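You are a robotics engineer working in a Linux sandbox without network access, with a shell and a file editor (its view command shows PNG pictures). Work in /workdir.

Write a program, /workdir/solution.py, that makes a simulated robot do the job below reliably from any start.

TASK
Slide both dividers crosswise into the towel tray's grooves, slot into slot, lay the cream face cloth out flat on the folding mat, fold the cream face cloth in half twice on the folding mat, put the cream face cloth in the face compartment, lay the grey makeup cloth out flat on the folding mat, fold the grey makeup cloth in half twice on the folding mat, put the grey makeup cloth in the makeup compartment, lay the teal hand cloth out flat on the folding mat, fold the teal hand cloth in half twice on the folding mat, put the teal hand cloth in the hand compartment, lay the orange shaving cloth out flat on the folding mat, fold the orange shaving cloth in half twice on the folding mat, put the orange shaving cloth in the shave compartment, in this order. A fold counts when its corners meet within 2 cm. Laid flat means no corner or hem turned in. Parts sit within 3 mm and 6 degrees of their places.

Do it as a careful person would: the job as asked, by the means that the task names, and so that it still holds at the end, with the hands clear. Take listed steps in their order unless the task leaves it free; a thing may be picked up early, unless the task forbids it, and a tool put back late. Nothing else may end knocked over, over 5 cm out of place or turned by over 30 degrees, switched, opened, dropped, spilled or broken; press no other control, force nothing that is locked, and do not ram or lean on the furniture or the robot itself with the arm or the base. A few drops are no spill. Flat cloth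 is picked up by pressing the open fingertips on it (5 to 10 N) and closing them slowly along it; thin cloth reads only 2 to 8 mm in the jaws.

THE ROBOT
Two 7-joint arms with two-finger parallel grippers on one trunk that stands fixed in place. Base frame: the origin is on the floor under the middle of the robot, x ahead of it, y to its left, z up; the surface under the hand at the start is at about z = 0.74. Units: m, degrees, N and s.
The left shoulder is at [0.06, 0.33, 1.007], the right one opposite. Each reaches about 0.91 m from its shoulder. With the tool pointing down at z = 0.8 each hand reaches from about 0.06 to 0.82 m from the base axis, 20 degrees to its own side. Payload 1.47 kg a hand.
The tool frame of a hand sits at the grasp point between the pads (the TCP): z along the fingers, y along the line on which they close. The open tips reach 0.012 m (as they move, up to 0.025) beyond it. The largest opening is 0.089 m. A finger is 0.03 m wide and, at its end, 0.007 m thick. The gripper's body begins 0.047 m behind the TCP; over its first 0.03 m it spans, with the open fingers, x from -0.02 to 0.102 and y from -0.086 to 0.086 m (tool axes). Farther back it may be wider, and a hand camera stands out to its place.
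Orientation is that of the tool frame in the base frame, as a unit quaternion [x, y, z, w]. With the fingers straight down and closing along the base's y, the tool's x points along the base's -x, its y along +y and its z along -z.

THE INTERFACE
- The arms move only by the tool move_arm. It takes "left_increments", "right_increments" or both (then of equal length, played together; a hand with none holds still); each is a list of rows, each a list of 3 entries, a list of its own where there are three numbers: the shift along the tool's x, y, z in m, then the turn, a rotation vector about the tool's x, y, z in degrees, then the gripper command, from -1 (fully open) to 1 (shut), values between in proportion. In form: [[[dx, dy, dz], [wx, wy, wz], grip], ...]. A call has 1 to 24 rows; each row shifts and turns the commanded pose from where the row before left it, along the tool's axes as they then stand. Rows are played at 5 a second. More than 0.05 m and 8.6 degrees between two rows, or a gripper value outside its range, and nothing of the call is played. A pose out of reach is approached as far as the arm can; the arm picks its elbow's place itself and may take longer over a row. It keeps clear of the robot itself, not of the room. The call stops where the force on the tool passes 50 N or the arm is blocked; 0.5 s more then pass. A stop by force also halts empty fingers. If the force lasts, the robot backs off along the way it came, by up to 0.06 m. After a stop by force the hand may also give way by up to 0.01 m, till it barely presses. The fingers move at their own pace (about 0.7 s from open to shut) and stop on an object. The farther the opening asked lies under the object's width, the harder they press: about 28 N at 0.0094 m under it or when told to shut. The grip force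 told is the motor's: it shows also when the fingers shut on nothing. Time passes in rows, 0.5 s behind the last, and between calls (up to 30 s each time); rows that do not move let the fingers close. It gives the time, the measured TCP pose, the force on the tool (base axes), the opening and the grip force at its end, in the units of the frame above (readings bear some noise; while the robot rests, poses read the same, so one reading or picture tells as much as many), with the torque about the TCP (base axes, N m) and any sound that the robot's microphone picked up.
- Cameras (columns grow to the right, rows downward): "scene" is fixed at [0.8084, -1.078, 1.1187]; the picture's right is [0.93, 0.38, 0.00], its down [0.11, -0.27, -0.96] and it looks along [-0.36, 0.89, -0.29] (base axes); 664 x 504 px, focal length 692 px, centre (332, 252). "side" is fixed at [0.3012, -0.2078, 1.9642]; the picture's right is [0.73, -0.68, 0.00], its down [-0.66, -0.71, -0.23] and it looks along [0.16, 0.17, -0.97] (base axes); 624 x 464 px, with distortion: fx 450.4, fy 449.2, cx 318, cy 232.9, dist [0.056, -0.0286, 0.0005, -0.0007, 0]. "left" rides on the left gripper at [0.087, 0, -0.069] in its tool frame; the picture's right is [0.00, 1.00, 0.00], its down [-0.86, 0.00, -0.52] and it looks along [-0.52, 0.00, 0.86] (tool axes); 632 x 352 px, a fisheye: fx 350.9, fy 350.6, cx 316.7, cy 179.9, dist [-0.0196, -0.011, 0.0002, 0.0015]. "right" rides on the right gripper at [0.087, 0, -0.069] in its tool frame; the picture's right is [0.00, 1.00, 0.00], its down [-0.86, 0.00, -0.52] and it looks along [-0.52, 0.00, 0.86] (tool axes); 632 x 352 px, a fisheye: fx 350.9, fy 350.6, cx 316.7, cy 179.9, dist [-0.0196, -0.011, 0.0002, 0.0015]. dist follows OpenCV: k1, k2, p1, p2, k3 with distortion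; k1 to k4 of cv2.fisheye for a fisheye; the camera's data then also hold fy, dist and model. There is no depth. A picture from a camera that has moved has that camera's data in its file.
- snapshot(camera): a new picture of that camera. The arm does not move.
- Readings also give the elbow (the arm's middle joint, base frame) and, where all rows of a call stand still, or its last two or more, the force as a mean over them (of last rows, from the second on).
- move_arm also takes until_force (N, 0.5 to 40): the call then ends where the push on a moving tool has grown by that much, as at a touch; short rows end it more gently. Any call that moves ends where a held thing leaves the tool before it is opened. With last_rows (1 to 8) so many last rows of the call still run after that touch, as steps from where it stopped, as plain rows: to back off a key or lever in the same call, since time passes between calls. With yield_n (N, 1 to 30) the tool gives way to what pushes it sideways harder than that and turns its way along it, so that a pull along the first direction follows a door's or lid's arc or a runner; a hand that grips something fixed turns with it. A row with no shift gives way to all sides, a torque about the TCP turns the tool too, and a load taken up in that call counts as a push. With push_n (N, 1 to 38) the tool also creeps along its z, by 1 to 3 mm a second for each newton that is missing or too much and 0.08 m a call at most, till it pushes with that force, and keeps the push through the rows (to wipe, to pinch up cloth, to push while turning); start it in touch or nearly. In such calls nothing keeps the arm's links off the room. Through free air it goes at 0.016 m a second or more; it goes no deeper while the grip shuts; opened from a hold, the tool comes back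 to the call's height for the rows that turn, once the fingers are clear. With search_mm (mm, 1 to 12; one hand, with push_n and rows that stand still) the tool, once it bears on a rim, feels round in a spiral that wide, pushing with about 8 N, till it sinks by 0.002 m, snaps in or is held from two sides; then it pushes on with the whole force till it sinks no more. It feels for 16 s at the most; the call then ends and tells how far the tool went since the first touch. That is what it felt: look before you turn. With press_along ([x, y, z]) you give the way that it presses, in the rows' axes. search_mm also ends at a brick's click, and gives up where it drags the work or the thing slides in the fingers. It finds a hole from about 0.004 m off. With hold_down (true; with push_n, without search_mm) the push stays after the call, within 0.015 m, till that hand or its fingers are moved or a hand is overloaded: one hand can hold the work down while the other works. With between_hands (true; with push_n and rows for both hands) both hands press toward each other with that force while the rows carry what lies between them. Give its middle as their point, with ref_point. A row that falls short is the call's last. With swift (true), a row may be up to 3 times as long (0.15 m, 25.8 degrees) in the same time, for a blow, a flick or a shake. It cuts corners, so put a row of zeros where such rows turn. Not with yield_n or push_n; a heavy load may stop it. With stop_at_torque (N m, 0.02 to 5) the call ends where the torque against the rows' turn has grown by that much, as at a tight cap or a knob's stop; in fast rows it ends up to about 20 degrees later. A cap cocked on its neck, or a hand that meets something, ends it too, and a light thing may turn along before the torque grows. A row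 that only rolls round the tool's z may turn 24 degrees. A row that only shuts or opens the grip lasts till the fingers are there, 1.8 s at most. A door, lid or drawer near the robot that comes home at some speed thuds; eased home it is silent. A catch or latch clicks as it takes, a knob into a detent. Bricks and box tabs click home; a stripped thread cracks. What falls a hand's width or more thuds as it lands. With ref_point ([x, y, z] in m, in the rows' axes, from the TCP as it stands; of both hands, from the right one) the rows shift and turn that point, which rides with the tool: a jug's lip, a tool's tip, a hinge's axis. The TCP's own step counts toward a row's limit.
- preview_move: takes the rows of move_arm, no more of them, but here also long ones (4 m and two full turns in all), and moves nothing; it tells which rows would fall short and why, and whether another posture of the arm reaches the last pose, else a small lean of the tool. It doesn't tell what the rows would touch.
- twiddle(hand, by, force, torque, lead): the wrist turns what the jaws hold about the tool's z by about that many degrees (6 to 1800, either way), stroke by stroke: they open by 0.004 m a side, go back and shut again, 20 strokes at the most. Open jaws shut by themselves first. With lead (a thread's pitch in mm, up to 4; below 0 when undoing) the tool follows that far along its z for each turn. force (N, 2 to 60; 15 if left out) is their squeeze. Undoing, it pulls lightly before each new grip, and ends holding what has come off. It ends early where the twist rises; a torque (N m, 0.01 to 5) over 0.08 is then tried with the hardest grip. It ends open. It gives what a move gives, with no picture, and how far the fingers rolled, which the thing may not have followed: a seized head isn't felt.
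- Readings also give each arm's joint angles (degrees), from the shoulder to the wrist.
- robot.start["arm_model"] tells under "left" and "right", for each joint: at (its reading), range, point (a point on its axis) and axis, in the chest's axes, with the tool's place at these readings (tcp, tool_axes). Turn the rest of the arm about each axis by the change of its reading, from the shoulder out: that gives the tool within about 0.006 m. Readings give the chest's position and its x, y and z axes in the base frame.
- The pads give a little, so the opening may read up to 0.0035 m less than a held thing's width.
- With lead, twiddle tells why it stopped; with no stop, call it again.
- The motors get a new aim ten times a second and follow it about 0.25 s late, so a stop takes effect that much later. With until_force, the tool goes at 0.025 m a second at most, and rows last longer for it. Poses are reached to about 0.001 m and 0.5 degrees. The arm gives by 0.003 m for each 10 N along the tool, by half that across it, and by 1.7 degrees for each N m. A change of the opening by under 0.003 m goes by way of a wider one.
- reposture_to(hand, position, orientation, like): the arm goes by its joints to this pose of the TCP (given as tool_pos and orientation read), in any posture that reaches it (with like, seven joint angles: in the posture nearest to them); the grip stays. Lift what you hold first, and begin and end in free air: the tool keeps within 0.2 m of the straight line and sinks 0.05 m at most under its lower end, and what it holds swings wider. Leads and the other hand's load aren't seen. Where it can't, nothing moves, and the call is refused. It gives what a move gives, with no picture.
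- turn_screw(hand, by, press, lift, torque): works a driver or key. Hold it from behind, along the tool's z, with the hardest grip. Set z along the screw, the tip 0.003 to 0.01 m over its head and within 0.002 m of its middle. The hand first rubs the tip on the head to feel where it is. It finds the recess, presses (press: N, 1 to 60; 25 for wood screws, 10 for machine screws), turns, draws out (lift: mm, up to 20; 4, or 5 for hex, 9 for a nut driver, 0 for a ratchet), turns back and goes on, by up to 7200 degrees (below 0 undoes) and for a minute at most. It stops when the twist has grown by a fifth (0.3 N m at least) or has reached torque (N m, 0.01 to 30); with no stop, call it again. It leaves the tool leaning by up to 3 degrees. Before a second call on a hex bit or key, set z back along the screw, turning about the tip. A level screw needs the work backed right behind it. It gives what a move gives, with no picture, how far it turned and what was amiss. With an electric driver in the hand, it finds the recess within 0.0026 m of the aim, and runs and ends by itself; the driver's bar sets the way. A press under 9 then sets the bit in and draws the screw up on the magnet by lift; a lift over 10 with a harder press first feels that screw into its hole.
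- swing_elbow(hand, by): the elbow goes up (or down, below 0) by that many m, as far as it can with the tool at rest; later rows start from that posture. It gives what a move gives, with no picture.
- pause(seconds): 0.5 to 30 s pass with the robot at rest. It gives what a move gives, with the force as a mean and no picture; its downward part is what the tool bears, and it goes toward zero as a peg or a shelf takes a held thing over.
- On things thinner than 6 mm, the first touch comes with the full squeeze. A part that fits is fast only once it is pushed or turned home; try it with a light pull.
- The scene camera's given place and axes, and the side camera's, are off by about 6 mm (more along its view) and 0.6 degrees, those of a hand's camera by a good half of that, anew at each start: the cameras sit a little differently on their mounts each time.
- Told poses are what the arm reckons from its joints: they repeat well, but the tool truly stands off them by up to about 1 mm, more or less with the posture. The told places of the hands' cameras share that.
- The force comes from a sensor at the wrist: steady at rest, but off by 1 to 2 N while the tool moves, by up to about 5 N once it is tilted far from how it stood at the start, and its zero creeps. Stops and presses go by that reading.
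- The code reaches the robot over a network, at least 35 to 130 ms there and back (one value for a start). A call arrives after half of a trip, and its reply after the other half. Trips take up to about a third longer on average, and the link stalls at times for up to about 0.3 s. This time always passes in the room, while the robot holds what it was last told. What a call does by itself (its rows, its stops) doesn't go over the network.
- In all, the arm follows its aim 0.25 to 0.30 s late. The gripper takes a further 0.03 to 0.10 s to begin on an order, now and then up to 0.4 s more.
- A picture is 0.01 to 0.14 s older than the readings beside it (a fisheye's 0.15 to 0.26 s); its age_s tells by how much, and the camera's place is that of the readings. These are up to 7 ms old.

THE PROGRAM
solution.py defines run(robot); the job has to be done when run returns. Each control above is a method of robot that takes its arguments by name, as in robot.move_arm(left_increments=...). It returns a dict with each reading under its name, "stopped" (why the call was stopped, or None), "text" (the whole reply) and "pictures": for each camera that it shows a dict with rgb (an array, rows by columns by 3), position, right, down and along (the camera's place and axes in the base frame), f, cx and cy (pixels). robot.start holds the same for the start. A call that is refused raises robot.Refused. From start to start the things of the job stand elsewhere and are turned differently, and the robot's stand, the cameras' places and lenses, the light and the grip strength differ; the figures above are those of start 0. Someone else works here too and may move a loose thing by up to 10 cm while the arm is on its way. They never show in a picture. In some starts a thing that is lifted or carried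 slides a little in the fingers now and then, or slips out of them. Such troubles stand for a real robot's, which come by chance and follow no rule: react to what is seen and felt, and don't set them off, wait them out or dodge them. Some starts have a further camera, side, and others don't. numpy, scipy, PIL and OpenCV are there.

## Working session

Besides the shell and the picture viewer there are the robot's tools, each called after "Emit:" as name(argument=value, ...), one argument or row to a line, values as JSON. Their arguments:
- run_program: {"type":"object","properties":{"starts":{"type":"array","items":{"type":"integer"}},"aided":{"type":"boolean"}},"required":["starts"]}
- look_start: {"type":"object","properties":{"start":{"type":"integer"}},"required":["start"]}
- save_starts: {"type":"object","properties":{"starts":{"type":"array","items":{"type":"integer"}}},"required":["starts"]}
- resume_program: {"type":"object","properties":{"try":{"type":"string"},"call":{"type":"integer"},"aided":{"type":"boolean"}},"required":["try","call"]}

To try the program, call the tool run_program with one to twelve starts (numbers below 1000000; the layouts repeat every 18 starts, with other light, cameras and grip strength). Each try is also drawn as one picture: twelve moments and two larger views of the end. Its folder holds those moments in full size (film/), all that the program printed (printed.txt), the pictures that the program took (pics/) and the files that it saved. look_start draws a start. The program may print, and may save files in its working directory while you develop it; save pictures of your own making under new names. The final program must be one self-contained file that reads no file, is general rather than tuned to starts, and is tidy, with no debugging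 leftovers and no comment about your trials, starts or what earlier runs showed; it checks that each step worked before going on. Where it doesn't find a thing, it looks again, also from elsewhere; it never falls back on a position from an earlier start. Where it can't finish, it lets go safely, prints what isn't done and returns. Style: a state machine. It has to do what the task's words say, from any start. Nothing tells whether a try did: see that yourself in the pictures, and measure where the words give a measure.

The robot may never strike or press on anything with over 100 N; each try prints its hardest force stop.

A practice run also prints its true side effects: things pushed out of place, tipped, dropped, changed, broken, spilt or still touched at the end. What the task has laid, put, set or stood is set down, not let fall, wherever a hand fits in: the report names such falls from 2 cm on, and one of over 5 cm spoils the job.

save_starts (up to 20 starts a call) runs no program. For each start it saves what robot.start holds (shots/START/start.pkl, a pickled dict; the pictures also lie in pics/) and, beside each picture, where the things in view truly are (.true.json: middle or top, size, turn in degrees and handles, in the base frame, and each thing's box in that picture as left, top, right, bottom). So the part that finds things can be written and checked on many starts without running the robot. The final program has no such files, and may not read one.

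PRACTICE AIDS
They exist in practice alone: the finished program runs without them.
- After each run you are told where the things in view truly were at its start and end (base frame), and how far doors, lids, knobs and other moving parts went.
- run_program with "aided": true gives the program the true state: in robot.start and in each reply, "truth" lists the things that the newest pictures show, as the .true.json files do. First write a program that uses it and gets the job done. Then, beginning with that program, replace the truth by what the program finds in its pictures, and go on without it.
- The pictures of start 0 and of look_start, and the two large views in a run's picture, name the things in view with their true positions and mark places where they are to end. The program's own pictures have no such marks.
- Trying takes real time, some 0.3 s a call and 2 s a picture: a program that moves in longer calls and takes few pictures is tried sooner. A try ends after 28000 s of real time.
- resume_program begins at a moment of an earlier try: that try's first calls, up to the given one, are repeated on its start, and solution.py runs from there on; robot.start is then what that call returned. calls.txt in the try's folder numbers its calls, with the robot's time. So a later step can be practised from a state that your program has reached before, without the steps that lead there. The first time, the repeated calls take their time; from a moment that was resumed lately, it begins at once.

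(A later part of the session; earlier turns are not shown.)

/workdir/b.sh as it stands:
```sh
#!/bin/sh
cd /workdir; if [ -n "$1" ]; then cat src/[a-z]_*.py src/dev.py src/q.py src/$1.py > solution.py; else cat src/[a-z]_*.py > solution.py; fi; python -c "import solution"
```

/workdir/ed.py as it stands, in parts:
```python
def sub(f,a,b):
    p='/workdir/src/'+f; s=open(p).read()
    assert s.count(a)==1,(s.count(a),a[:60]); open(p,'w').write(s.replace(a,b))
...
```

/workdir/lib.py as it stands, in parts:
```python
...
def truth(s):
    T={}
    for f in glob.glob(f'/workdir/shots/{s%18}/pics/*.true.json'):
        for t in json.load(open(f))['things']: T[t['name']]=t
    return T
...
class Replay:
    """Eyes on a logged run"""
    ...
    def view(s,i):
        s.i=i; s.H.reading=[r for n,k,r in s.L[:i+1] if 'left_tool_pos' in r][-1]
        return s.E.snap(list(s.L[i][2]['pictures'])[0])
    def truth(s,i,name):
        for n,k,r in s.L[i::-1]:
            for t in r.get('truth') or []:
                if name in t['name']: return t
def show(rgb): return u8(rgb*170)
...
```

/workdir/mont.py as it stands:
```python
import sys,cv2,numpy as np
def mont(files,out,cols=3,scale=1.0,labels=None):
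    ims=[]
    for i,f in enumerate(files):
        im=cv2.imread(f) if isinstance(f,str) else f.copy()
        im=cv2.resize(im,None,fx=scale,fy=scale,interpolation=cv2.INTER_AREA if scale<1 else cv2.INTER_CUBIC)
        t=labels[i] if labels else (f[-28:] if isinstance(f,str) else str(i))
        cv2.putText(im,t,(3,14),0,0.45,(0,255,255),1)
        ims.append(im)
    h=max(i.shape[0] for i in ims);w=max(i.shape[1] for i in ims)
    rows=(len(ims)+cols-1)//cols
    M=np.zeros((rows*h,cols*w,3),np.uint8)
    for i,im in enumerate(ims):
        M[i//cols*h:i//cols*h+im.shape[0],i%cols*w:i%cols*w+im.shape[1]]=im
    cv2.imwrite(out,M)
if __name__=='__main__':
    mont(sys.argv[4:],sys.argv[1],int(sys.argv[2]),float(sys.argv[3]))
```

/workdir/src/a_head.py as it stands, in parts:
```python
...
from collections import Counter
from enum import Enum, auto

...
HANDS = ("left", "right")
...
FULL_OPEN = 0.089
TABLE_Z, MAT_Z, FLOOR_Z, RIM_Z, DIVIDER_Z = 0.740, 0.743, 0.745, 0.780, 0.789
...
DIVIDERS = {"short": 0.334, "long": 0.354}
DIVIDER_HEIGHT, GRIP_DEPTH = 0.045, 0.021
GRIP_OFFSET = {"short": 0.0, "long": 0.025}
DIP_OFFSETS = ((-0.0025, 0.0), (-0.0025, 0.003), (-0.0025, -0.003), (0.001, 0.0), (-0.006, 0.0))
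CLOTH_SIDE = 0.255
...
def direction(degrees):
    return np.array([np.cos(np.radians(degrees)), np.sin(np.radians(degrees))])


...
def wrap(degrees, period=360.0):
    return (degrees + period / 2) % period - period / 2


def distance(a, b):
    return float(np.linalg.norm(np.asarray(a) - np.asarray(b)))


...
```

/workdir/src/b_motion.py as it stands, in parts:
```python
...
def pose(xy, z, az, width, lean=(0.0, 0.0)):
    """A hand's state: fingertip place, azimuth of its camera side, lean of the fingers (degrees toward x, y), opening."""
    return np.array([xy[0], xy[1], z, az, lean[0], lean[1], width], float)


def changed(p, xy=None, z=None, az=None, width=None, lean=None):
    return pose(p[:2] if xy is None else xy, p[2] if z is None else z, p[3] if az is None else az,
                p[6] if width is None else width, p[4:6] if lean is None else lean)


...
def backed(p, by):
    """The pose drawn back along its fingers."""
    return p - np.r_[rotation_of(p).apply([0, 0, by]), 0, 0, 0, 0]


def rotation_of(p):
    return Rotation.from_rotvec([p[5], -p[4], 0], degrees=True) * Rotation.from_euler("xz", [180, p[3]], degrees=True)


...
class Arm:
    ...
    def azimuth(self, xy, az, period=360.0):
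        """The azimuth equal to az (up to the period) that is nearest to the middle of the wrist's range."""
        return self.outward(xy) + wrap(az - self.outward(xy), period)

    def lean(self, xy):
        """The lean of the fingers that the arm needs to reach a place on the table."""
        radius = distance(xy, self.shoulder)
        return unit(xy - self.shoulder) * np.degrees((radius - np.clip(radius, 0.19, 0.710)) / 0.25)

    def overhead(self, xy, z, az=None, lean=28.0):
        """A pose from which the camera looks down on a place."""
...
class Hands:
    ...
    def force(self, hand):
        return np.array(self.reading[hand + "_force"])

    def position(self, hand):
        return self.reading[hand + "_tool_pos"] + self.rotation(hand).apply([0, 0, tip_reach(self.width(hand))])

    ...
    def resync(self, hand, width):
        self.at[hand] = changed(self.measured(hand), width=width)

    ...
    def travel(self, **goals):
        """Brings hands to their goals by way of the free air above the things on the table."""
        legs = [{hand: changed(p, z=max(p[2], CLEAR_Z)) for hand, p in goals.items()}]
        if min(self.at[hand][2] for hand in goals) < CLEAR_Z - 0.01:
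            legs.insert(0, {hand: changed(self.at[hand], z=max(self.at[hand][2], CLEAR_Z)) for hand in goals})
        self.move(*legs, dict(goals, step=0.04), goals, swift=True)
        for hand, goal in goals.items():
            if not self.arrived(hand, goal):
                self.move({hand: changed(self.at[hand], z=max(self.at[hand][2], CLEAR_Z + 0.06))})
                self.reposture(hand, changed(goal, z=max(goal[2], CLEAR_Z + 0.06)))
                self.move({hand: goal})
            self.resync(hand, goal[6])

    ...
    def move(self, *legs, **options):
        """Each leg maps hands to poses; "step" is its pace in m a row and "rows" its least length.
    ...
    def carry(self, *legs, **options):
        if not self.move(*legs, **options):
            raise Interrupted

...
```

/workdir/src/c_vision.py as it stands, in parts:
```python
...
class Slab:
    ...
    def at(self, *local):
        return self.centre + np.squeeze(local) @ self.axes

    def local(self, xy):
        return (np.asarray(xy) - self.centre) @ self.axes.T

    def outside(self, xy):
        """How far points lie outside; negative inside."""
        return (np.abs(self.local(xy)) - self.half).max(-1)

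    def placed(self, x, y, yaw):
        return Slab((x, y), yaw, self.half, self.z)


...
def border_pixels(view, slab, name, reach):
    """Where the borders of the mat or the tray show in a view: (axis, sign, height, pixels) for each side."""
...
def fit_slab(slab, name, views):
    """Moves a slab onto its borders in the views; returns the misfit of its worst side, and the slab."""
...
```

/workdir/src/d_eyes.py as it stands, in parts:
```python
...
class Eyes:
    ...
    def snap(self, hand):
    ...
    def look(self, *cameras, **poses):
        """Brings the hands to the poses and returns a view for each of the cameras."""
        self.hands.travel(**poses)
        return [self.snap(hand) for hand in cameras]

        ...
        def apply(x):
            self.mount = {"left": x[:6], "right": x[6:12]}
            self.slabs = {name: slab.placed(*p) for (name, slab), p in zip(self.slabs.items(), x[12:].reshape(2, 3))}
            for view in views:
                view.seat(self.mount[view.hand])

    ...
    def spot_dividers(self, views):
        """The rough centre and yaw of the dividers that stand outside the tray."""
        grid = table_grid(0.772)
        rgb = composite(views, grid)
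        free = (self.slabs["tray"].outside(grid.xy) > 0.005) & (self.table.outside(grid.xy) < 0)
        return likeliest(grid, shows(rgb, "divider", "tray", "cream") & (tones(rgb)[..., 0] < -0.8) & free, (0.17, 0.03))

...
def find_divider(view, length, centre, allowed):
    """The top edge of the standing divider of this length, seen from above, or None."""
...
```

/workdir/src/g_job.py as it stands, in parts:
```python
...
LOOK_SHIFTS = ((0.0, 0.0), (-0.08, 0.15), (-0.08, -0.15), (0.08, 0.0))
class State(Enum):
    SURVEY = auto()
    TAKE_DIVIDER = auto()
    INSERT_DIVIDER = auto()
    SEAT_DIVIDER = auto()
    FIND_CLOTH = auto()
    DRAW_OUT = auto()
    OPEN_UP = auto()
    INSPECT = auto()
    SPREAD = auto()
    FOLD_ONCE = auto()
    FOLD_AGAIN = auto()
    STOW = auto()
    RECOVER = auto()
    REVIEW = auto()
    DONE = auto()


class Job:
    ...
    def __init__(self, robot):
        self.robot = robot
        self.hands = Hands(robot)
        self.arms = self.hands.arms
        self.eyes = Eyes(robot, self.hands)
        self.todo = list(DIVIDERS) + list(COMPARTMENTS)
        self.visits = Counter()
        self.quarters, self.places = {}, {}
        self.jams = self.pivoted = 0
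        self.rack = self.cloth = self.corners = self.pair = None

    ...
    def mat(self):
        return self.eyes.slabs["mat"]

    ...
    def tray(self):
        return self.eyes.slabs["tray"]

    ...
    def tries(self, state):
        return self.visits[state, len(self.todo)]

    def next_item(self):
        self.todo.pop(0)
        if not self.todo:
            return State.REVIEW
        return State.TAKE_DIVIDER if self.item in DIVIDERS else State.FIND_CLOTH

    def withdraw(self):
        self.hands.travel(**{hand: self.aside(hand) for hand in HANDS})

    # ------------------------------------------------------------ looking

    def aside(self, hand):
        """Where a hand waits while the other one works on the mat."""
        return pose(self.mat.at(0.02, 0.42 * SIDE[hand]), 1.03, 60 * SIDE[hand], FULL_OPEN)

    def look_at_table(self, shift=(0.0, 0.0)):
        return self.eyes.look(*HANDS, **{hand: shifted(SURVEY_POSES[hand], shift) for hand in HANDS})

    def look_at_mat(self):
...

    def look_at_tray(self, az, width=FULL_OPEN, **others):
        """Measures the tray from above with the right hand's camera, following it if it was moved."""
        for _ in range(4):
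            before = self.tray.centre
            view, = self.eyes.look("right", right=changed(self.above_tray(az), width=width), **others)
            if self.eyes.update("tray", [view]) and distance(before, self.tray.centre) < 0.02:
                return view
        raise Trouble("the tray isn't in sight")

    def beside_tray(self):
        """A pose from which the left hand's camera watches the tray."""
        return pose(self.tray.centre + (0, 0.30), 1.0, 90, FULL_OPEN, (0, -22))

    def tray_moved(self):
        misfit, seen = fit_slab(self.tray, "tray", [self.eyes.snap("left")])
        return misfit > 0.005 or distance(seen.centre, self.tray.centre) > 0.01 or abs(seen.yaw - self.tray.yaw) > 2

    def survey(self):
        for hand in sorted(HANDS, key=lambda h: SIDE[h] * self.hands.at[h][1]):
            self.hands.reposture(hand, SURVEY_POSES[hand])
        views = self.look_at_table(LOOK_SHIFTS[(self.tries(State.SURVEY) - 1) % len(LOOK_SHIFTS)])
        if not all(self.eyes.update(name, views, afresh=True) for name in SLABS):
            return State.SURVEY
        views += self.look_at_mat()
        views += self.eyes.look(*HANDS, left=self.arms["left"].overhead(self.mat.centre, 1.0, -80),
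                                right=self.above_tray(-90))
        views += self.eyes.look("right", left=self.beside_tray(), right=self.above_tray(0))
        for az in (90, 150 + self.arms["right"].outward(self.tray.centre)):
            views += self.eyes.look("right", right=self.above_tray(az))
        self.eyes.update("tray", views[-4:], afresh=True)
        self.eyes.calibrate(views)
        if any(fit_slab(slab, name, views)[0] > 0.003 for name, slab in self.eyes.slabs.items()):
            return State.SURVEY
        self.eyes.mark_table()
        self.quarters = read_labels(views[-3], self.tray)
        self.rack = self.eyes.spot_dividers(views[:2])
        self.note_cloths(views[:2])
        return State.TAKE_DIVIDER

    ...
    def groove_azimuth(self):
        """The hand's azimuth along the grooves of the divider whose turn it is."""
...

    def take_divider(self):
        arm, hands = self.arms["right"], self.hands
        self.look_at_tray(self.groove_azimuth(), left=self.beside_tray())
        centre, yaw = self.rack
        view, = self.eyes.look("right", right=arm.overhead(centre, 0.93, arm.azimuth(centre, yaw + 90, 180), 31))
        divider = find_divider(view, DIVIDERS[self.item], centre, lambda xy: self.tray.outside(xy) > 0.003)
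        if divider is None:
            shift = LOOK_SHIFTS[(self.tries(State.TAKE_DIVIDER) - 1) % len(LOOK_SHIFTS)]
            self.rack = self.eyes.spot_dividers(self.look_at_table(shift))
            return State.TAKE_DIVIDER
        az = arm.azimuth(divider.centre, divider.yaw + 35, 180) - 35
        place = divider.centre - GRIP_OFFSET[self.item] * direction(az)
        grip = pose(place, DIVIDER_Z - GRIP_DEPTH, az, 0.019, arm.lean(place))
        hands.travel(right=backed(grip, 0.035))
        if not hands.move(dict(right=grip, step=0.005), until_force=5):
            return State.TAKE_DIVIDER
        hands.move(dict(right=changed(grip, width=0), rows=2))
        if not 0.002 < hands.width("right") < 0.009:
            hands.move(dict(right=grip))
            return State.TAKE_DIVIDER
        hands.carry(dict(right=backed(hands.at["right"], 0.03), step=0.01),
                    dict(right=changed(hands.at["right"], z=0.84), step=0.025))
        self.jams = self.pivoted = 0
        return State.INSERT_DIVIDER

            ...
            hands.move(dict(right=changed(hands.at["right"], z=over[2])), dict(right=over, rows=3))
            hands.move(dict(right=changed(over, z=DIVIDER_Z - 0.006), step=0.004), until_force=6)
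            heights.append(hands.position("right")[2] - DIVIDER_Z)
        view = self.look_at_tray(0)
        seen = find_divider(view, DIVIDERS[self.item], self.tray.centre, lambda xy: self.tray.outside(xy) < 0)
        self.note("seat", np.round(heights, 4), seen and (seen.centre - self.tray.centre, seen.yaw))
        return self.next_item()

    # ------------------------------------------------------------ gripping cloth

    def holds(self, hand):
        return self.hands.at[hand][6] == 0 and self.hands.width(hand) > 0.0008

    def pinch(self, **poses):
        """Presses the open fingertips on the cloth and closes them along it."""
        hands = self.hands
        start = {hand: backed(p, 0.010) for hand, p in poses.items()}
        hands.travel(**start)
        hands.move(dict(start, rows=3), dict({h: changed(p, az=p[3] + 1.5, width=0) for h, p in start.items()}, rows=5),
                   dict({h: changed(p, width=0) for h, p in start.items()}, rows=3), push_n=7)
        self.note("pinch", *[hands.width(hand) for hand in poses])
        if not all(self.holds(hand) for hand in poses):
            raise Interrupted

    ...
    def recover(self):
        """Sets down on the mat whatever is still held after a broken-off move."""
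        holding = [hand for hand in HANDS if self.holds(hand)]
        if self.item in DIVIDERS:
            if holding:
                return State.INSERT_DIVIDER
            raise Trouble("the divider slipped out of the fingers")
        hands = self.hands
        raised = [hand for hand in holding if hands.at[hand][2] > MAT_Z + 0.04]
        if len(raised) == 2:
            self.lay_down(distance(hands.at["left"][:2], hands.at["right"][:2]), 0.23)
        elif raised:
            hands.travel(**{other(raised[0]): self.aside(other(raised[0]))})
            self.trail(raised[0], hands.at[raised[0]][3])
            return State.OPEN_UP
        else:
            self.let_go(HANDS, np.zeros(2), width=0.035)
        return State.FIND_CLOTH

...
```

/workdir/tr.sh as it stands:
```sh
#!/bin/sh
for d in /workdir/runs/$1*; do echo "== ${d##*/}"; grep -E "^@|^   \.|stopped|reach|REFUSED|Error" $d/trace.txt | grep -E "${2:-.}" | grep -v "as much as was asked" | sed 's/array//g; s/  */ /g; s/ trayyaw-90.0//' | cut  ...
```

View /workdir/v/a.png

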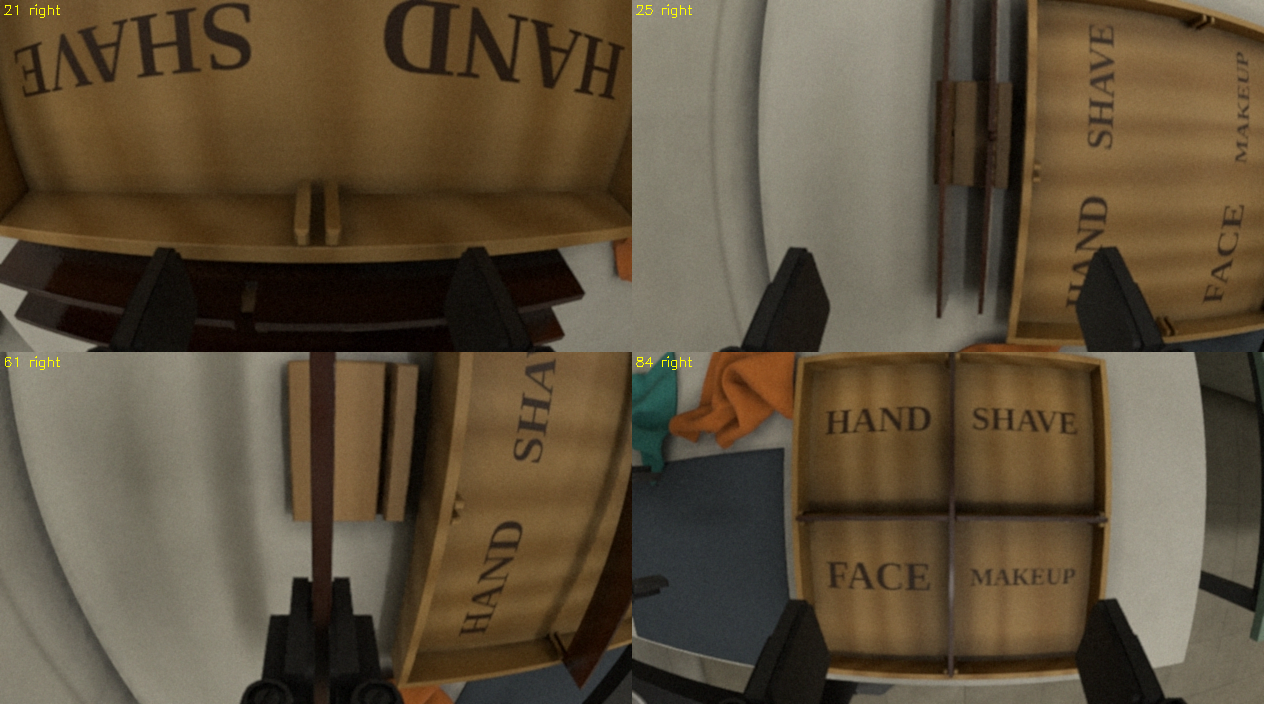

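```bash
cd /workdir; python - <<'E'
from lib import *
ims=[]
for run in ('015_start2006','015_start2009'):
    R=Replay(run); tr=R.E.slabs['tray']
    for i,(n,k,r) in enumerate(R.L):
        if n=='snapshot' and k['camera']=='left' and i>20:
            v=R.view(i); m,s=fit_slab(tr,'tray',[v]); sides=border_pixels(v,s,'tray',.008)
            t=R.truth(i,'towel tray')
            print(run,i,round(m,4),((s.centre-t['centre'][:2])*1e3).round(1),round(s.yaw,2),[len(x[3]) for x in sides],t['centre'],t['yaw'])
            if i in (27,32):
                im=show(v.rgb)
                for x in sides:
                    for p in x[3]: cv2.circle(im,tuple(p.round().astype(int)),2,(0,255,0),-1)
                ims.append(im)
mont(ims[-2:],'v/a.png',2,1.0)
E
```

```text
015_start2006 27 0.0073 [-3.8  0.7] 0.22 [22, 28, 25, 3] [0.53, -0.34, 0.76] -90.0
015_start2006 33 0.0037 [-3.9  1.1] 0.07 [20, 27, 25, 1] [0.53, -0.341, 0.76] -90.0
015_start2006 39 0.0036 [-4.   0.2] 0.09 [21, 29, 27, 0] [0.53, -0.344, 0.76] -90.0
015_start2006 45 0.0038 [-4.   0.5] 0.08 [20, 28, 27, 0] [0.53, -0.346, 0.76] -90.0
015_start2006 49 0.0035 [-4.2  0.4] 0.03 [21, 26, 26, 0] [0.53, -0.346, 0.76] -90.0
015_start2009 27 0.0065 [-0.7 -1. ] -0.12 [22, 28, 26, 7] [0.43, -0.24, 0.76] -90.0
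015_start2009 33 0.007 [-0.9 -0.8] 0.09 [22, 29, 25, 9] [0.43, -0.241, 0.76] -90.0
015_start2009 38 0.0047 [-1.  -1.2] 0.16 [22, 30, 26, 7] [0.43, -0.241, 0.76] -90.0
015_start2009 43 0.0017 [-0.9 -1.1] 0.07 [21, 30, 26, 4] [0.43, -0.241, 0.76] -90.0
015_start2009 49 0.0064 [-0.4 -0.9] 0.25 [21, 30, 27, 5] [0.43, -0.243, 0.76] -90.0
```

View /workdir/v/a.png

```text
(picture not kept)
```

```bash
cd /workdir; cat ed.py; python - <<'E'
from ed import *
f='src/g_job.py'
s=open(f).read()
a=s.index('    def tray_moved(self):'); z=s.index('    def survey(self):')
s=s[:a]+'''    def watch_tray(self):
        """Follows small shifts of the tray with the left hand's camera; tells whether it is still near its place."""
        misfit, seen = fit_slab(self.tray, "tray", [self.eyes.snap("left")])
        before, self.watched = self.watched or seen, seen
        if misfit > 0.012 or distance(seen.centre, self.tray.centre) > 0.018 or abs(seen.yaw - self.tray.yaw) > 3:
            return False
        self.eyes.slabs["tray"] = self.tray.placed(*self.tray.centre + seen.centre - before.centre,
                                                   self.tray.yaw + seen.yaw - before.yaw)
        return True

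'''+s[z:]
a=s.index('    def take_divider(self):'); z=s.index('    # ------------------------------------------------------------ gripping cloth')
s=s[:a]+'''    def aim_at_tray(self):
        """Measures the tray with the hand turned as it will be for the divider, and begins to watch it."""
        self.look_at_tray(self.groove_azimuth(), left=self.beside_tray())
        if distance(self.hands.at["left"][:2], self.beside_tray()[:2]) > 0.02:
            self.hands.travel(left=self.beside_tray())
        self.watched = None
        self.watch_tray()

    def take_divider(self):
        arm, hands = self.arms["right"], self.hands
        self.aim_at_tray()
        centre, yaw = self.stands[self.item]
        in_tray = self.tray.outside(centre) < 0
        view, = self.eyes.look("right", right=arm.overhead(centre, 0.93, arm.azimuth(centre, yaw + 90, 180), 31))
        divider = find_divider(view, DIVIDERS[self.item], centre, lambda xy: (self.tray.outside(xy) < 0.003) == in_tray)
        if divider is None:
            shift = LOOK_SHIFTS[(self.tries(State.TAKE_DIVIDER) - 1) % len(LOOK_SHIFTS)]
            self.stands = dict.fromkeys(DIVIDERS, self.eyes.spot_dividers(self.look_at_table(shift)))
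            return State.TAKE_DIVIDER
        az = arm.azimuth(divider.centre, divider.yaw + 35, 180) - 35
        place = divider.centre - GRIP_OFFSET[self.item] * direction(az)
        grip = pose(place, DIVIDER_Z - GRIP_DEPTH, az, 0.019, arm.lean(place))
        hands.travel(right=backed(grip, 0.035 + 0.02 * in_tray))
        if not hands.move(dict(right=grip, step=0.005), until_force=5):
            return State.TAKE_DIVIDER
        hands.move(dict(right=changed(grip, width=0), rows=2))
        if not 0.002 < hands.width("right") < 0.009:
            hands.move(dict(right=grip))
            return State.TAKE_DIVIDER
        hands.carry(dict(right=backed(hands.at["right"], 0.03), step=0.015),
                    dict(right=changed(hands.at["right"], z=0.845), step=0.025))
        return State.REGRIP_DIVIDER if in_tray else State.INSERT_DIVIDER

    def insert_divider(self):
        """Dips one end into its groove, keeps it pushed against the wall, and lets the other end down."""
        hands, half = self.hands, DIVIDERS[self.item] / 2
        ahead, aside = DIP_OFFSETS[self.tries(State.REGRIP_DIVIDER) % len(DIP_OFFSETS)]

        def holding(farther, z, pitch, **pace):
            """The leg that brings the divider's leading lower corner to this height, so much farther than it dips."""
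            az = self.groove_azimuth()
            corner = self.tray.centre + (half + ahead + farther) * direction(az) + aside * direction(az + 90)
            p = pose(corner, z, az, 0, -pitch * direction(az))
            p[:3] -= rotation_of(p).apply([half + GRIP_OFFSET[self.item], 0, DIVIDER_HEIGHT - GRIP_DEPTH])
            return dict(right=p, **pace)

        hands.carry(holding(0, RIM_Z + 0.02, 5), holding(0, RIM_Z + 0.02, 5))
        if not self.watch_tray():
            self.aim_at_tray()
            return State.INSERT_DIVIDER
        hands.resync("right", 0)
        free, dipped = hands.torque("right"), RIM_Z - 0.014
        entered = hands.move(holding(0, RIM_Z + 0.02, 5), holding(0, dipped, 5, step=0.005), until_force=5)
        torque = hands.torque("right") - free
        self.note("dip", entered, torque)
        if not entered or torque[:2] @ direction(self.groove_azimuth() + 90) < -0.2:
            return State.REGRIP_DIVIDER
        aside += 0.001 * torque[2] / half
        hands.move(holding(0.006, dipped, 5, step=0.002), holding(0.008, dipped, 0, step=0.003), until_force=12)
        self.note("level", hands.force("right"), hands.torque("right") - free)
        hands.move(holding(0.0075, FLOOR_Z - 0.002, 0, step=0.005), until_force=8)
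        height = hands.position("right")[2] + GRIP_DEPTH - DIVIDER_Z
        self.note("down", height, hands.force("right"))
        if height > 0.014 and self.holds("right"):
            return State.REGRIP_DIVIDER
        hands.move(dict(right=changed(hands.at["right"], width=0.02)))
        return State.SEAT_DIVIDER

    def regrip_divider(self):
        """Stands the divider on the mat, which sets it level again, and takes it anew at the full depth."""
        hands = self.hands
        if not self.holds("right"):
            raise Interrupted
        self.stand_on_mat()
        grip = changed(hands.at["right"], z=MAT_Z + DIVIDER_HEIGHT - GRIP_DEPTH, width=0.009)
        hands.move(dict(right=changed(hands.at["right"], width=0.009)), dict(right=grip, rows=3),
                   dict(right=changed(grip, width=0), rows=2))
        hands.carry(dict(right=changed(grip, z=0.845, width=0), step=0.025))
        hands.carry(dict(right=changed(hands.at["right"], xy=self.tray.centre)))
        hands.travel(left=self.beside_tray())
        return State.INSERT_DIVIDER

    def stand_on_mat(self):
        hands = self.hands
        hands.carry(dict(right=changed(hands.at["right"], z=0.845), step=0.015))
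        hands.travel(left=self.aside("left"))
        over = pose(self.mat.at(-0.09, -0.015), 0.845, hands.at["right"][3], 0)
        hands.carry(dict(right=over), dict(right=changed(over, z=0.80), step=0.025))
        hands.move(dict(right=changed(over, z=MAT_Z + 0.015), step=0.005), until_force=8)

    def note(self, *what):
        pass

    def seat_divider(self):
        """Presses the divider home near both ends, which also measures its height, and looks at it."""
        hands, az = self.hands, self.groove_azimuth()
        middle, heights = hands.at["right"][:2] + GRIP_OFFSET[self.item] * direction(az), []
        for side in (1, -1):
            over = pose(middle + 0.11 * side * direction(az), DIVIDER_Z + 0.035, az, 0)
            hands.move(dict(right=changed(hands.at["right"], z=over[2]), step=0.02), dict(right=over, rows=3))
            hands.move(dict(right=changed(over, z=DIVIDER_Z - 0.008), step=0.005), until_force=6)
            heights.append(hands.position("right")[2] - DIVIDER_Z)
        self.note("seat", np.round(heights, 4))
        if self.divider_sits(self.item, self.look_at_tray(0)) and max(heights) < 0.004:
            return self.next_item()
        self.stands[self.item] = self.tray.centre, az
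        return State.TAKE_DIVIDER

    def divider_sits(self, name, view):
        seen = find_divider(view, DIVIDERS[name], self.tray.centre, lambda xy: self.tray.outside(xy) < 0)
        self.note("sits", seen and (seen.local(self.tray.centre), wrap(seen.yaw - self.tray.yaw, 180)))
        return (seen is not None and abs(seen.local(self.tray.centre)[1]) < 0.003
                and abs(wrap(seen.yaw - self.tray.yaw - 90 * (name == "short"), 180)) < 2)

'''+s[z:]
s=s.replace("    SEAT_DIVIDER = auto()\n","    REGRIP_DIVIDER = auto()\n    SEAT_DIVIDER = auto()\n")
s=s.replace("""        self.quarters, self.places = {}, {}
        self.jams = self.pivoted = 0
        self.rack = self.cloth""","""        self.quarters, self.stands, self.places = {}, {}, {}
        self.watched = self.cloth""")
s=s.replace("self.rack = self.eyes.spot_dividers(views[:2])","self.stands = dict.fromkeys(DIVIDERS, self.eyes.spot_dividers(views[:2]))")
s=s.replace('''    def look_at_tray(self, az, width=FULL_OPEN, **others):
        """Measures the tray from above with the right hand's camera, following it if it was moved."""
''','''    def look_at_tray(self, az, **others):
        """Measures the tray from above with the right hand's camera, following it if it was moved."""
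        width = 0 if self.holds("right") else FULL_OPEN
''')
s=s.replace('''    def withdraw(self):
        self.hands.travel(**{hand: self.aside(hand) for hand in HANDS})
''','''    def withdraw(self):
        """Sets down what is still held and takes the hands clear."""
        hands = self.hands
        holding = [hand for hand in HANDS if self.holds(hand)]
        with suppress(Interrupted):
            if holding and self.item in DIVIDERS:
                self.stand_on_mat()
            elif holding:
                hands.move({hand: changed(hands.at[hand], z=MAT_Z + 0.03) for hand in holding}, until_force=8)
        hands.move({hand: changed(hands.at[hand], width=max(hands.at[hand][6], 0.025)) for hand in HANDS})
        hands.travel(**{hand: changed(hands.at[hand], z=max(hands.at[hand][2], 1.0)) for hand in HANDS})
''')
s=s.replace('''            if holding:
                return State.INSERT_DIVIDER
''','''            if holding:
                return State.REGRIP_DIVIDER
''')
s=s.replace('''    def holds(self, hand):
        return self.hands.at[hand][6] == 0 and self.hands.width(hand) > 0.0008

''','').replace('self.holds(','self.hands.holds(')
open(f,'w').write(s)
f='src/b_motion.py'
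sub(f,'''    def position(self, hand):''','''    def torque(self, hand):
        return np.array(self.reading[hand + "_ft_torque"])

    def holds(self, hand):
        return self.at[hand][6] == 0 and self.width(hand) > 0.0008

    def position(self, hand):''')
sub(f,'''        self.move(*legs, dict(goals, step=0.04), goals, swift=True)
''','''        if any(self.holds(hand) for hand in goals):
            self.carry(*legs, goals, goals)
        else:
            self.move(*legs, dict(goals, step=0.04), goals, swift=True)
''')
f='src/a_head.py'
sub(f,"from enum import","from contextlib import suppress\nfrom enum import")
sub(f,"DIP_OFFSETS = ((-0.0025, 0.0), (-0.0025, 0.003)","DIP_OFFSETS = ((-0.0025, 0.0), (-0.0035, 0.0), (-0.0025, 0.003)")
E
cat > src/x1.py <<'E'
class Exp(Dev):
    LIMIT=300
    def __init__(s,r): super().__init__(r); s.todo=s.todo[:3]
E
./b.sh x1
```

```text
def sub(f,a,b):
    p='/workdir/src/'+f; s=open(p).read()
    assert s.count(a)==1,(s.count(a),a[:60]); open(p,'w').write(s.replace(a,b))
def between(f,a,z,b):
    p='/workdir/src/'+f; s=open(p).read()
    assert s.count(a)==1,(s.count(a),a[:60]); i=s.index(a); j=s.index(z,i+1) if z else len(s); open(p,'w').write(s[:i]+b+s[j:])
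Traceback (most recent call last):
  File "<stdin>", line 169, in <module>
  File "/workdir/ed.py", line 2, in sub
    p='/workdir/src/'+f; s=open(p).read()
                           ~~~~^^^
FileNotFoundError: [Errno 2] No such file or directory: '/workdir/src/src/b_motion.py'
```

Emit:
run_program(
  starts=[2001,2006,2009],
  aided=true,
)

```text
start 2001: the program ran to its end; ended at 22 s after 17 calls; force stops 0; side effects: none; picture: runs/016_start2001/film.png
truly, at the start (base frame, m): short tray divider middle [0.645, -0.42, 0.766], turned -90.0 degrees; long tray divider middle [0.685, -0.42, 0.766], turned -90.0 degrees; cream face cloth middle [0.333, 0.323, 0.76], its own corners [[0.261, 0.267, 0.743], [0.354, 0.254, 0.744], [0.418, 0.27, 0.743], [0.292, 0.444, 0.748]], 37% lying open; folding mat top [0.365, 0.0, 0.743], turned -90.0 degrees; face compartment top [0.339, -0.305, 0.745], turned -90.0 degrees; grey makeup cloth middle [0.664, 0.337, 0.76], its own corners [[0.716, 0.264, 0.743], [0.734, 0.365, 0.744], [0.717, 0.422, 0.743], [0.546, 0.297, 0.748]], 36% lying open; makeup compartment top [0.339, -0.476, 0.745], turned -90.0 degrees; teal hand cloth middle [0.641, 0.128, 0.759], its own corners [[0.639, 0.209, 0.75], [0.695, 0.124, 0.743], [0.509, 0.09, 0.747], [0.723, 0.044, 0.746]], 37% lying open; hand compartment top [0.52, -0.305, 0.745], turned -90.0 degrees; orange shaving cloth middle [0.596, -0.111, 0.759], its own corners [[0.535, -0.031, 0.743], [0.551, -0.126, 0.743], [0.55, -0.201, 0.745], [0.722, -0.068, 0.749]], 39% lying open; shave compartment top [0.52, -0.476, 0.745], turned -90.0 degrees; bamboo towel tray middle [0.43, -0.39, 0.76], turned -90.0 degrees
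truly, at the end (base frame, m): short tray divider middle [0.645, -0.42, 0.766], turned -90.0 degrees; long tray divider middle [0.685, -0.42, 0.766], turned -90.0 degrees; cream face cloth middle [0.333, 0.323, 0.76], its own corners [[0.261, 0.267, 0.743], [0.354, 0.254, 0.744], [0.418, 0.27, 0.743], [0.292, 0.444, 0.748]], 37% lying open; folding mat top [0.365, 0.0, 0.743], turned -90.0 degrees; face compartment top [0.339, -0.305, 0.745], turned -90.0 degrees; grey makeup cloth middle [0.664, 0.337, 0.76], its own corners [[0.716, 0.264, 0.743], [0.734, 0.365, 0.744], [0.717, 0.422, 0.743], [0.546, 0.297, 0.748]], 36% lying open; makeup compartment top [0.339, -0.476, 0.745], turned -90.0 degrees; teal hand cloth middle [0.641, 0.128, 0.759], its own corners [[0.639, 0.209, 0.75], [0.695, 0.124, 0.743], [0.509, 0.09, 0.747], [0.723, 0.044, 0.746]], 37% lying open; hand compartment top [0.52, -0.305, 0.745], turned -90.0 degrees; orange shaving cloth middle [0.596, -0.111, 0.759], its own corners [[0.535, -0.031, 0.743], [0.551, -0.126, 0.743], [0.55, -0.201, 0.745], [0.722, -0.068, 0.749]], 39% lying open; shave compartment top [0.52, -0.476, 0.745], turned -90.0 degrees; bamboo towel tray middle [0.43, -0.39, 0.76], turned -90.0 degrees
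CRASH ~~~~~~~~~~~~~~^^
  File "solution.py", line 856, in aim_at_tray
    self.look_at_tray(self.groove_azimuth(), left=self.beside_tray())
    ~~~~~~~~~~~~~~~~~^^^^^^^^^^^^^^^^^^^^^^^^^^^^^^^^^^^^^^^^^^^^^^^^
  File "solution.py", line 797, in look_at_tray
    width = 0 if self.hands.holds("right") else FULL_OPEN
                 ^^^^^^^^^^^^^^^^
AttributeError: 'Hands' object has no attribute 'holds'

wall 28 began 16:51:28

start 2006: the program ran to its end; ended at 23 s after 17 calls; force stops 0; side effects: none; picture: runs/016_start2006/film.png
truly, at the start (base frame, m): short tray divider middle [0.745, -0.37, 0.766], turned -90.0 degrees; long tray divider middle [0.785, -0.37, 0.766], turned -90.0 degrees; cream face cloth middle [0.424, 0.329, 0.76], its own corners [[0.344, 0.283, 0.743], [0.433, 0.289, 0.743], [0.507, 0.273, 0.743], [0.39, 0.455, 0.749]], 38% lying open; folding mat top [0.465, 0.05, 0.743], turned -90.0 degrees; face compartment top [0.439, -0.255, 0.745], turned -90.0 degrees; grey makeup cloth middle [0.754, 0.41, 0.76], its own corners [[0.81, 0.337, 0.743], [0.792, 0.43, 0.742], [0.795, 0.499, 0.746], [0.633, 0.362, 0.749]], 37% lying open; makeup compartment top [0.439, -0.426, 0.745], turned -90.0 degrees; teal hand cloth middle [0.738, 0.182, 0.764], its own corners [[0.815, 0.28, 0.745], [0.811, 0.2, 0.743], [0.629, 0.15, 0.743], [0.691, 0.246, 0.743]], 26% lying open; hand compartment top [0.62, -0.255, 0.745], turned -90.0 degrees; orange shaving cloth middle [0.696, -0.061, 0.759], its own corners [[0.635, 0.019, 0.743], [0.651, -0.076, 0.743], [0.65, -0.151, 0.745], [0.822, -0.018, 0.749]], 39% lying open; shave compartment top [0.62, -0.426, 0.745], turned -90.0 degrees; bamboo towel tray middle [0.53,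 -0.34, 0.76], turned -90.0 degrees
truly, at the end (base frame, m): short tray divider middle [0.745, -0.37, 0.766], turned -90.0 degrees; long tray divider middle [0.785, -0.37, 0.766], turned -90.0 degrees; cream face cloth middle [0.424, 0.329, 0.76], its own corners [[0.344, 0.283, 0.743], [0.433, 0.289, 0.743], [0.507, 0.273, 0.743], [0.39, 0.455, 0.749]], 38% lying open; folding mat top [0.465, 0.05, 0.743], turned -90.0 degrees; face compartment top [0.439, -0.255, 0.745], turned -90.0 degrees; grey makeup cloth middle [0.754, 0.41, 0.76], its own corners [[0.81, 0.337, 0.743], [0.792, 0.43, 0.742], [0.795, 0.499, 0.746], [0.633, 0.362, 0.749]], 37% lying open; makeup compartment top [0.439, -0.426, 0.745], turned -90.0 degrees; teal hand cloth middle [0.738, 0.182, 0.764], its own corners [[0.815, 0.28, 0.745], [0.811, 0.2, 0.743], [0.629, 0.15, 0.743], [0.691, 0.246, 0.743]], 26% lying open; hand compartment top [0.62, -0.255, 0.745], turned -90.0 degrees; orange shaving cloth middle [0.696, -0.061, 0.759], its own corners [[0.635, 0.019, 0.743], [0.651, -0.076, 0.743], [0.65, -0.151, 0.745], [0.822, -0.018, 0.749]], 39% lying open; shave compartment top [0.62, -0.426, 0.745], turned -90.0 degrees; bamboo towel tray middle [0.53, -0.34, 0.76], turned -90.0 degrees
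CRASH ~~~~~~~~~~~~~~^^
  File "solution.py", line 856, in aim_at_tray
    self.look_at_tray(self.groove_azimuth(), left=self.beside_tray())
    ~~~~~~~~~~~~~~~~~^^^^^^^^^^^^^^^^^^^^^^^^^^^^^^^^^^^^^^^^^^^^^^^^
  File "solution.py", line 797, in look_at_tray
    width = 0 if self.hands.holds("right") else FULL_OPEN
                 ^^^^^^^^^^^^^^^^
AttributeError: 'Hands' object has no attribute 'holds'

wall 30 began 16:51:28

start 2009: the program ran to its end; ended at 23 s after 17 calls; force stops 0; side effects: none; picture: runs/016_start2009/film.png
truly, at the start (base frame, m): short tray divider middle [0.645, -0.27, 0.766], turned -90.0 degrees; long tray divider middle [0.685, -0.27, 0.766], turned -90.0 degrees; cream face cloth middle [0.336, 0.432, 0.759], its own corners [[0.27, 0.365, 0.743], [0.356, 0.397, 0.742], [0.433, 0.41, 0.745], [0.274, 0.548, 0.75]], 36% lying open; folding mat top [0.365, 0.15, 0.743], turned -90.0 degrees; face compartment top [0.34, -0.155, 0.745], turned -90.0 degrees; grey makeup cloth middle [0.648, 0.498, 0.76], its own corners [[0.701, 0.423, 0.743], [0.687, 0.515, 0.743], [0.69, 0.585, 0.748], [0.531, 0.451, 0.749]], 37% lying open; makeup compartment top [0.34, -0.325, 0.745], turned -90.0 degrees; teal hand cloth middle [0.633, 0.289, 0.762], its own corners [[0.635, 0.364, 0.746], [0.694, 0.279, 0.743], [0.502, 0.245, 0.749], [0.71, 0.31, 0.77]], 25% lying open; hand compartment top [0.521, -0.155, 0.745], turned -90.0 degrees; orange shaving cloth middle [0.596, 0.04, 0.759], its own corners [[0.535, 0.119, 0.743], [0.551, 0.024, 0.743], [0.55, -0.051, 0.745], [0.722, 0.082, 0.749]], 39% lying open; shave compartment top [0.521, -0.325, 0.745], turned -90.0 degrees; bamboo towel tray middle [0.43, -0.24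, 0.76], turned -90.0 degrees
truly, at the end (base frame, m): short tray divider middle [0.645, -0.27, 0.766], turned -90.0 degrees; long tray divider middle [0.685, -0.27, 0.766], turned -90.0 degrees; cream face cloth middle [0.336, 0.432, 0.759], its own corners [[0.27, 0.365, 0.743], [0.356, 0.397, 0.742], [0.433, 0.41, 0.745], [0.274, 0.548, 0.75]], 36% lying open; folding mat top [0.365, 0.15, 0.743], turned -90.0 degrees; face compartment top [0.34, -0.155, 0.745], turned -90.0 degrees; grey makeup cloth middle [0.648, 0.498, 0.76], its own corners [[0.701, 0.423, 0.743], [0.687, 0.515, 0.743], [0.69, 0.585, 0.748], [0.531, 0.451, 0.749]], 37% lying open; makeup compartment top [0.34, -0.325, 0.745], turned -90.0 degrees; teal hand cloth middle [0.633, 0.289, 0.762], its own corners [[0.635, 0.364, 0.746], [0.694, 0.279, 0.743], [0.502, 0.245, 0.749], [0.71, 0.31, 0.77]], 25% lying open; hand compartment top [0.521, -0.155, 0.745], turned -90.0 degrees; orange shaving cloth middle [0.596, 0.04, 0.759], its own corners [[0.535, 0.119, 0.743], [0.551, 0.024, 0.743], [0.55, -0.051, 0.745], [0.722, 0.082, 0.749]], 39% lying open; shave compartment top [0.521, -0.325, 0.745], turned -90.0 degrees; bamboo towel tray middle [0.43, -0.24, 0.76], turned -90.0 degrees
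CRASH ~~~~~~~~~~~~~~^^
  File "solution.py", line 856, in aim_at_tray
    self.look_at_tray(self.groove_azimuth(), left=self.beside_tray())
    ~~~~~~~~~~~~~~~~~^^^^^^^^^^^^^^^^^^^^^^^^^^^^^^^^^^^^^^^^^^^^^^^^
  File "solution.py", line 797, in look_at_tray
    width = 0 if self.hands.holds("right") else FULL_OPEN
                 ^^^^^^^^^^^^^^^^
AttributeError: 'Hands' object has no attribute 'holds'

wall 29 began 16:51:27
```

```bash
cd /workdir; ./tr.sh 016 . 200
```

```text
== 016_start2001
@17 t=22 short SURVEY -> TAKE_DIVIDER [215.5 -29.5 -1.5] yaw-90.0 tilt0
 . cal (([-0. , -0.7]), -0.1) (([-0.6, -1.3]), -0.01)
AttributeError: 'Hands' object has no attribute 'holds'
== 016_start2006
@17 t=23 short SURVEY -> TAKE_DIVIDER [215.5 -29.5 -1.5] yaw-90.0 tilt0
 . cal (([-2.5, 1.2]), 0.17) (([-1.2, 0.6]), 0.2)
AttributeError: 'Hands' object has no attribute 'holds'
== 016_start2009
@17 t=23 short SURVEY -> TAKE_DIVIDER [214.5 -29.5 -1.5] yaw-90.0 tilt0
 . cal (([-2. , 0.5]), 0.0) (([-2., 0.]), 0.05)
AttributeError: 'Hands' object has no attribute 'holds'
```

```bash
cd /workdir; python - <<'E'
from ed import *
f='b_motion.py'
sub(f,'''    def position(self, hand):''','''    def torque(self, hand):
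        return np.array(self.reading[hand + "_ft_torque"])

    def holds(self, hand):
        return self.at[hand][6] == 0 and self.width(hand) > 0.0008

    def position(self, hand):''')
sub(f,'''        self.move(*legs, dict(goals, step=0.04), goals, swift=True)
''','''        if any(self.holds(hand) for hand in goals):
            self.carry(*legs, goals, goals)
        else:
            self.move(*legs, dict(goals, step=0.04), goals, swift=True)
''')
f='a_head.py'
sub(f,"from enum import","from contextlib import suppress\nfrom enum import")
sub(f,"DIP_OFFSETS = ((-0.0025, 0.0), (-0.0025, 0.003)","DIP_OFFSETS = ((-0.0025, 0.0), (-0.0035, 0.0), (-0.0025, 0.003)")
E
cat > lint.py <<'E'
import ast,builtins,re,sys,importlib,symtable
src=open('/workdir/solution.py').read(); import solution as S
tree=ast.parse(src)
attrs={n.attr for n in ast.walk(tree) if isinstance(n,ast.Attribute) and isinstance(n.ctx,ast.Store)}|{n.name for n in ast.walk(tree) if isinstance(n,ast.FunctionDef)}|{t.id for c in ast.walk(tree) if isinstance(c,ast.ClassDef) for n in c.body if isinstance(n,ast.Assign) for t in n.targets if isinstance(t,ast.Name)}
bad=0
for m in re.finditer(r'\b(self|hands|eyes|arm|mat|tray|cloth|State|view|grid|corner)\.(?=(\w+))',src):
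    if m[2] not in attrs and m[2] not in('pkl',): print('ATTR?',m[1],m[2],src[:m.start()].count('\n')+1); bad=1
def walk(t):
    global bad
    for s in t.get_symbols():
        if s.is_global() and s.is_referenced() and not hasattr(S,s.get_name()) and not hasattr(builtins,s.get_name()): print('NAME?',s.get_name(),t.get_name()); bad=1
    for c in t.get_children(): walk(c)
walk(symtable.symtable(src,'s','exec'))
for k in re.findall(r'\bT\["(\w+)"\]',src):
    if k not in S.T: print('T?',k); bad=1
for st in S.State:
    if st.name!='DONE' and not hasattr(S.Job,st.name.lower()): print('STATE?',st); bad=1
print('BAD' if bad else 'built ok',src.count('\n'),'lines')
E
sed -i 's/python -c "import solution"/python lint.py/' b.sh; ./b.sh x1
```

```text
built ok 1339 lines
```

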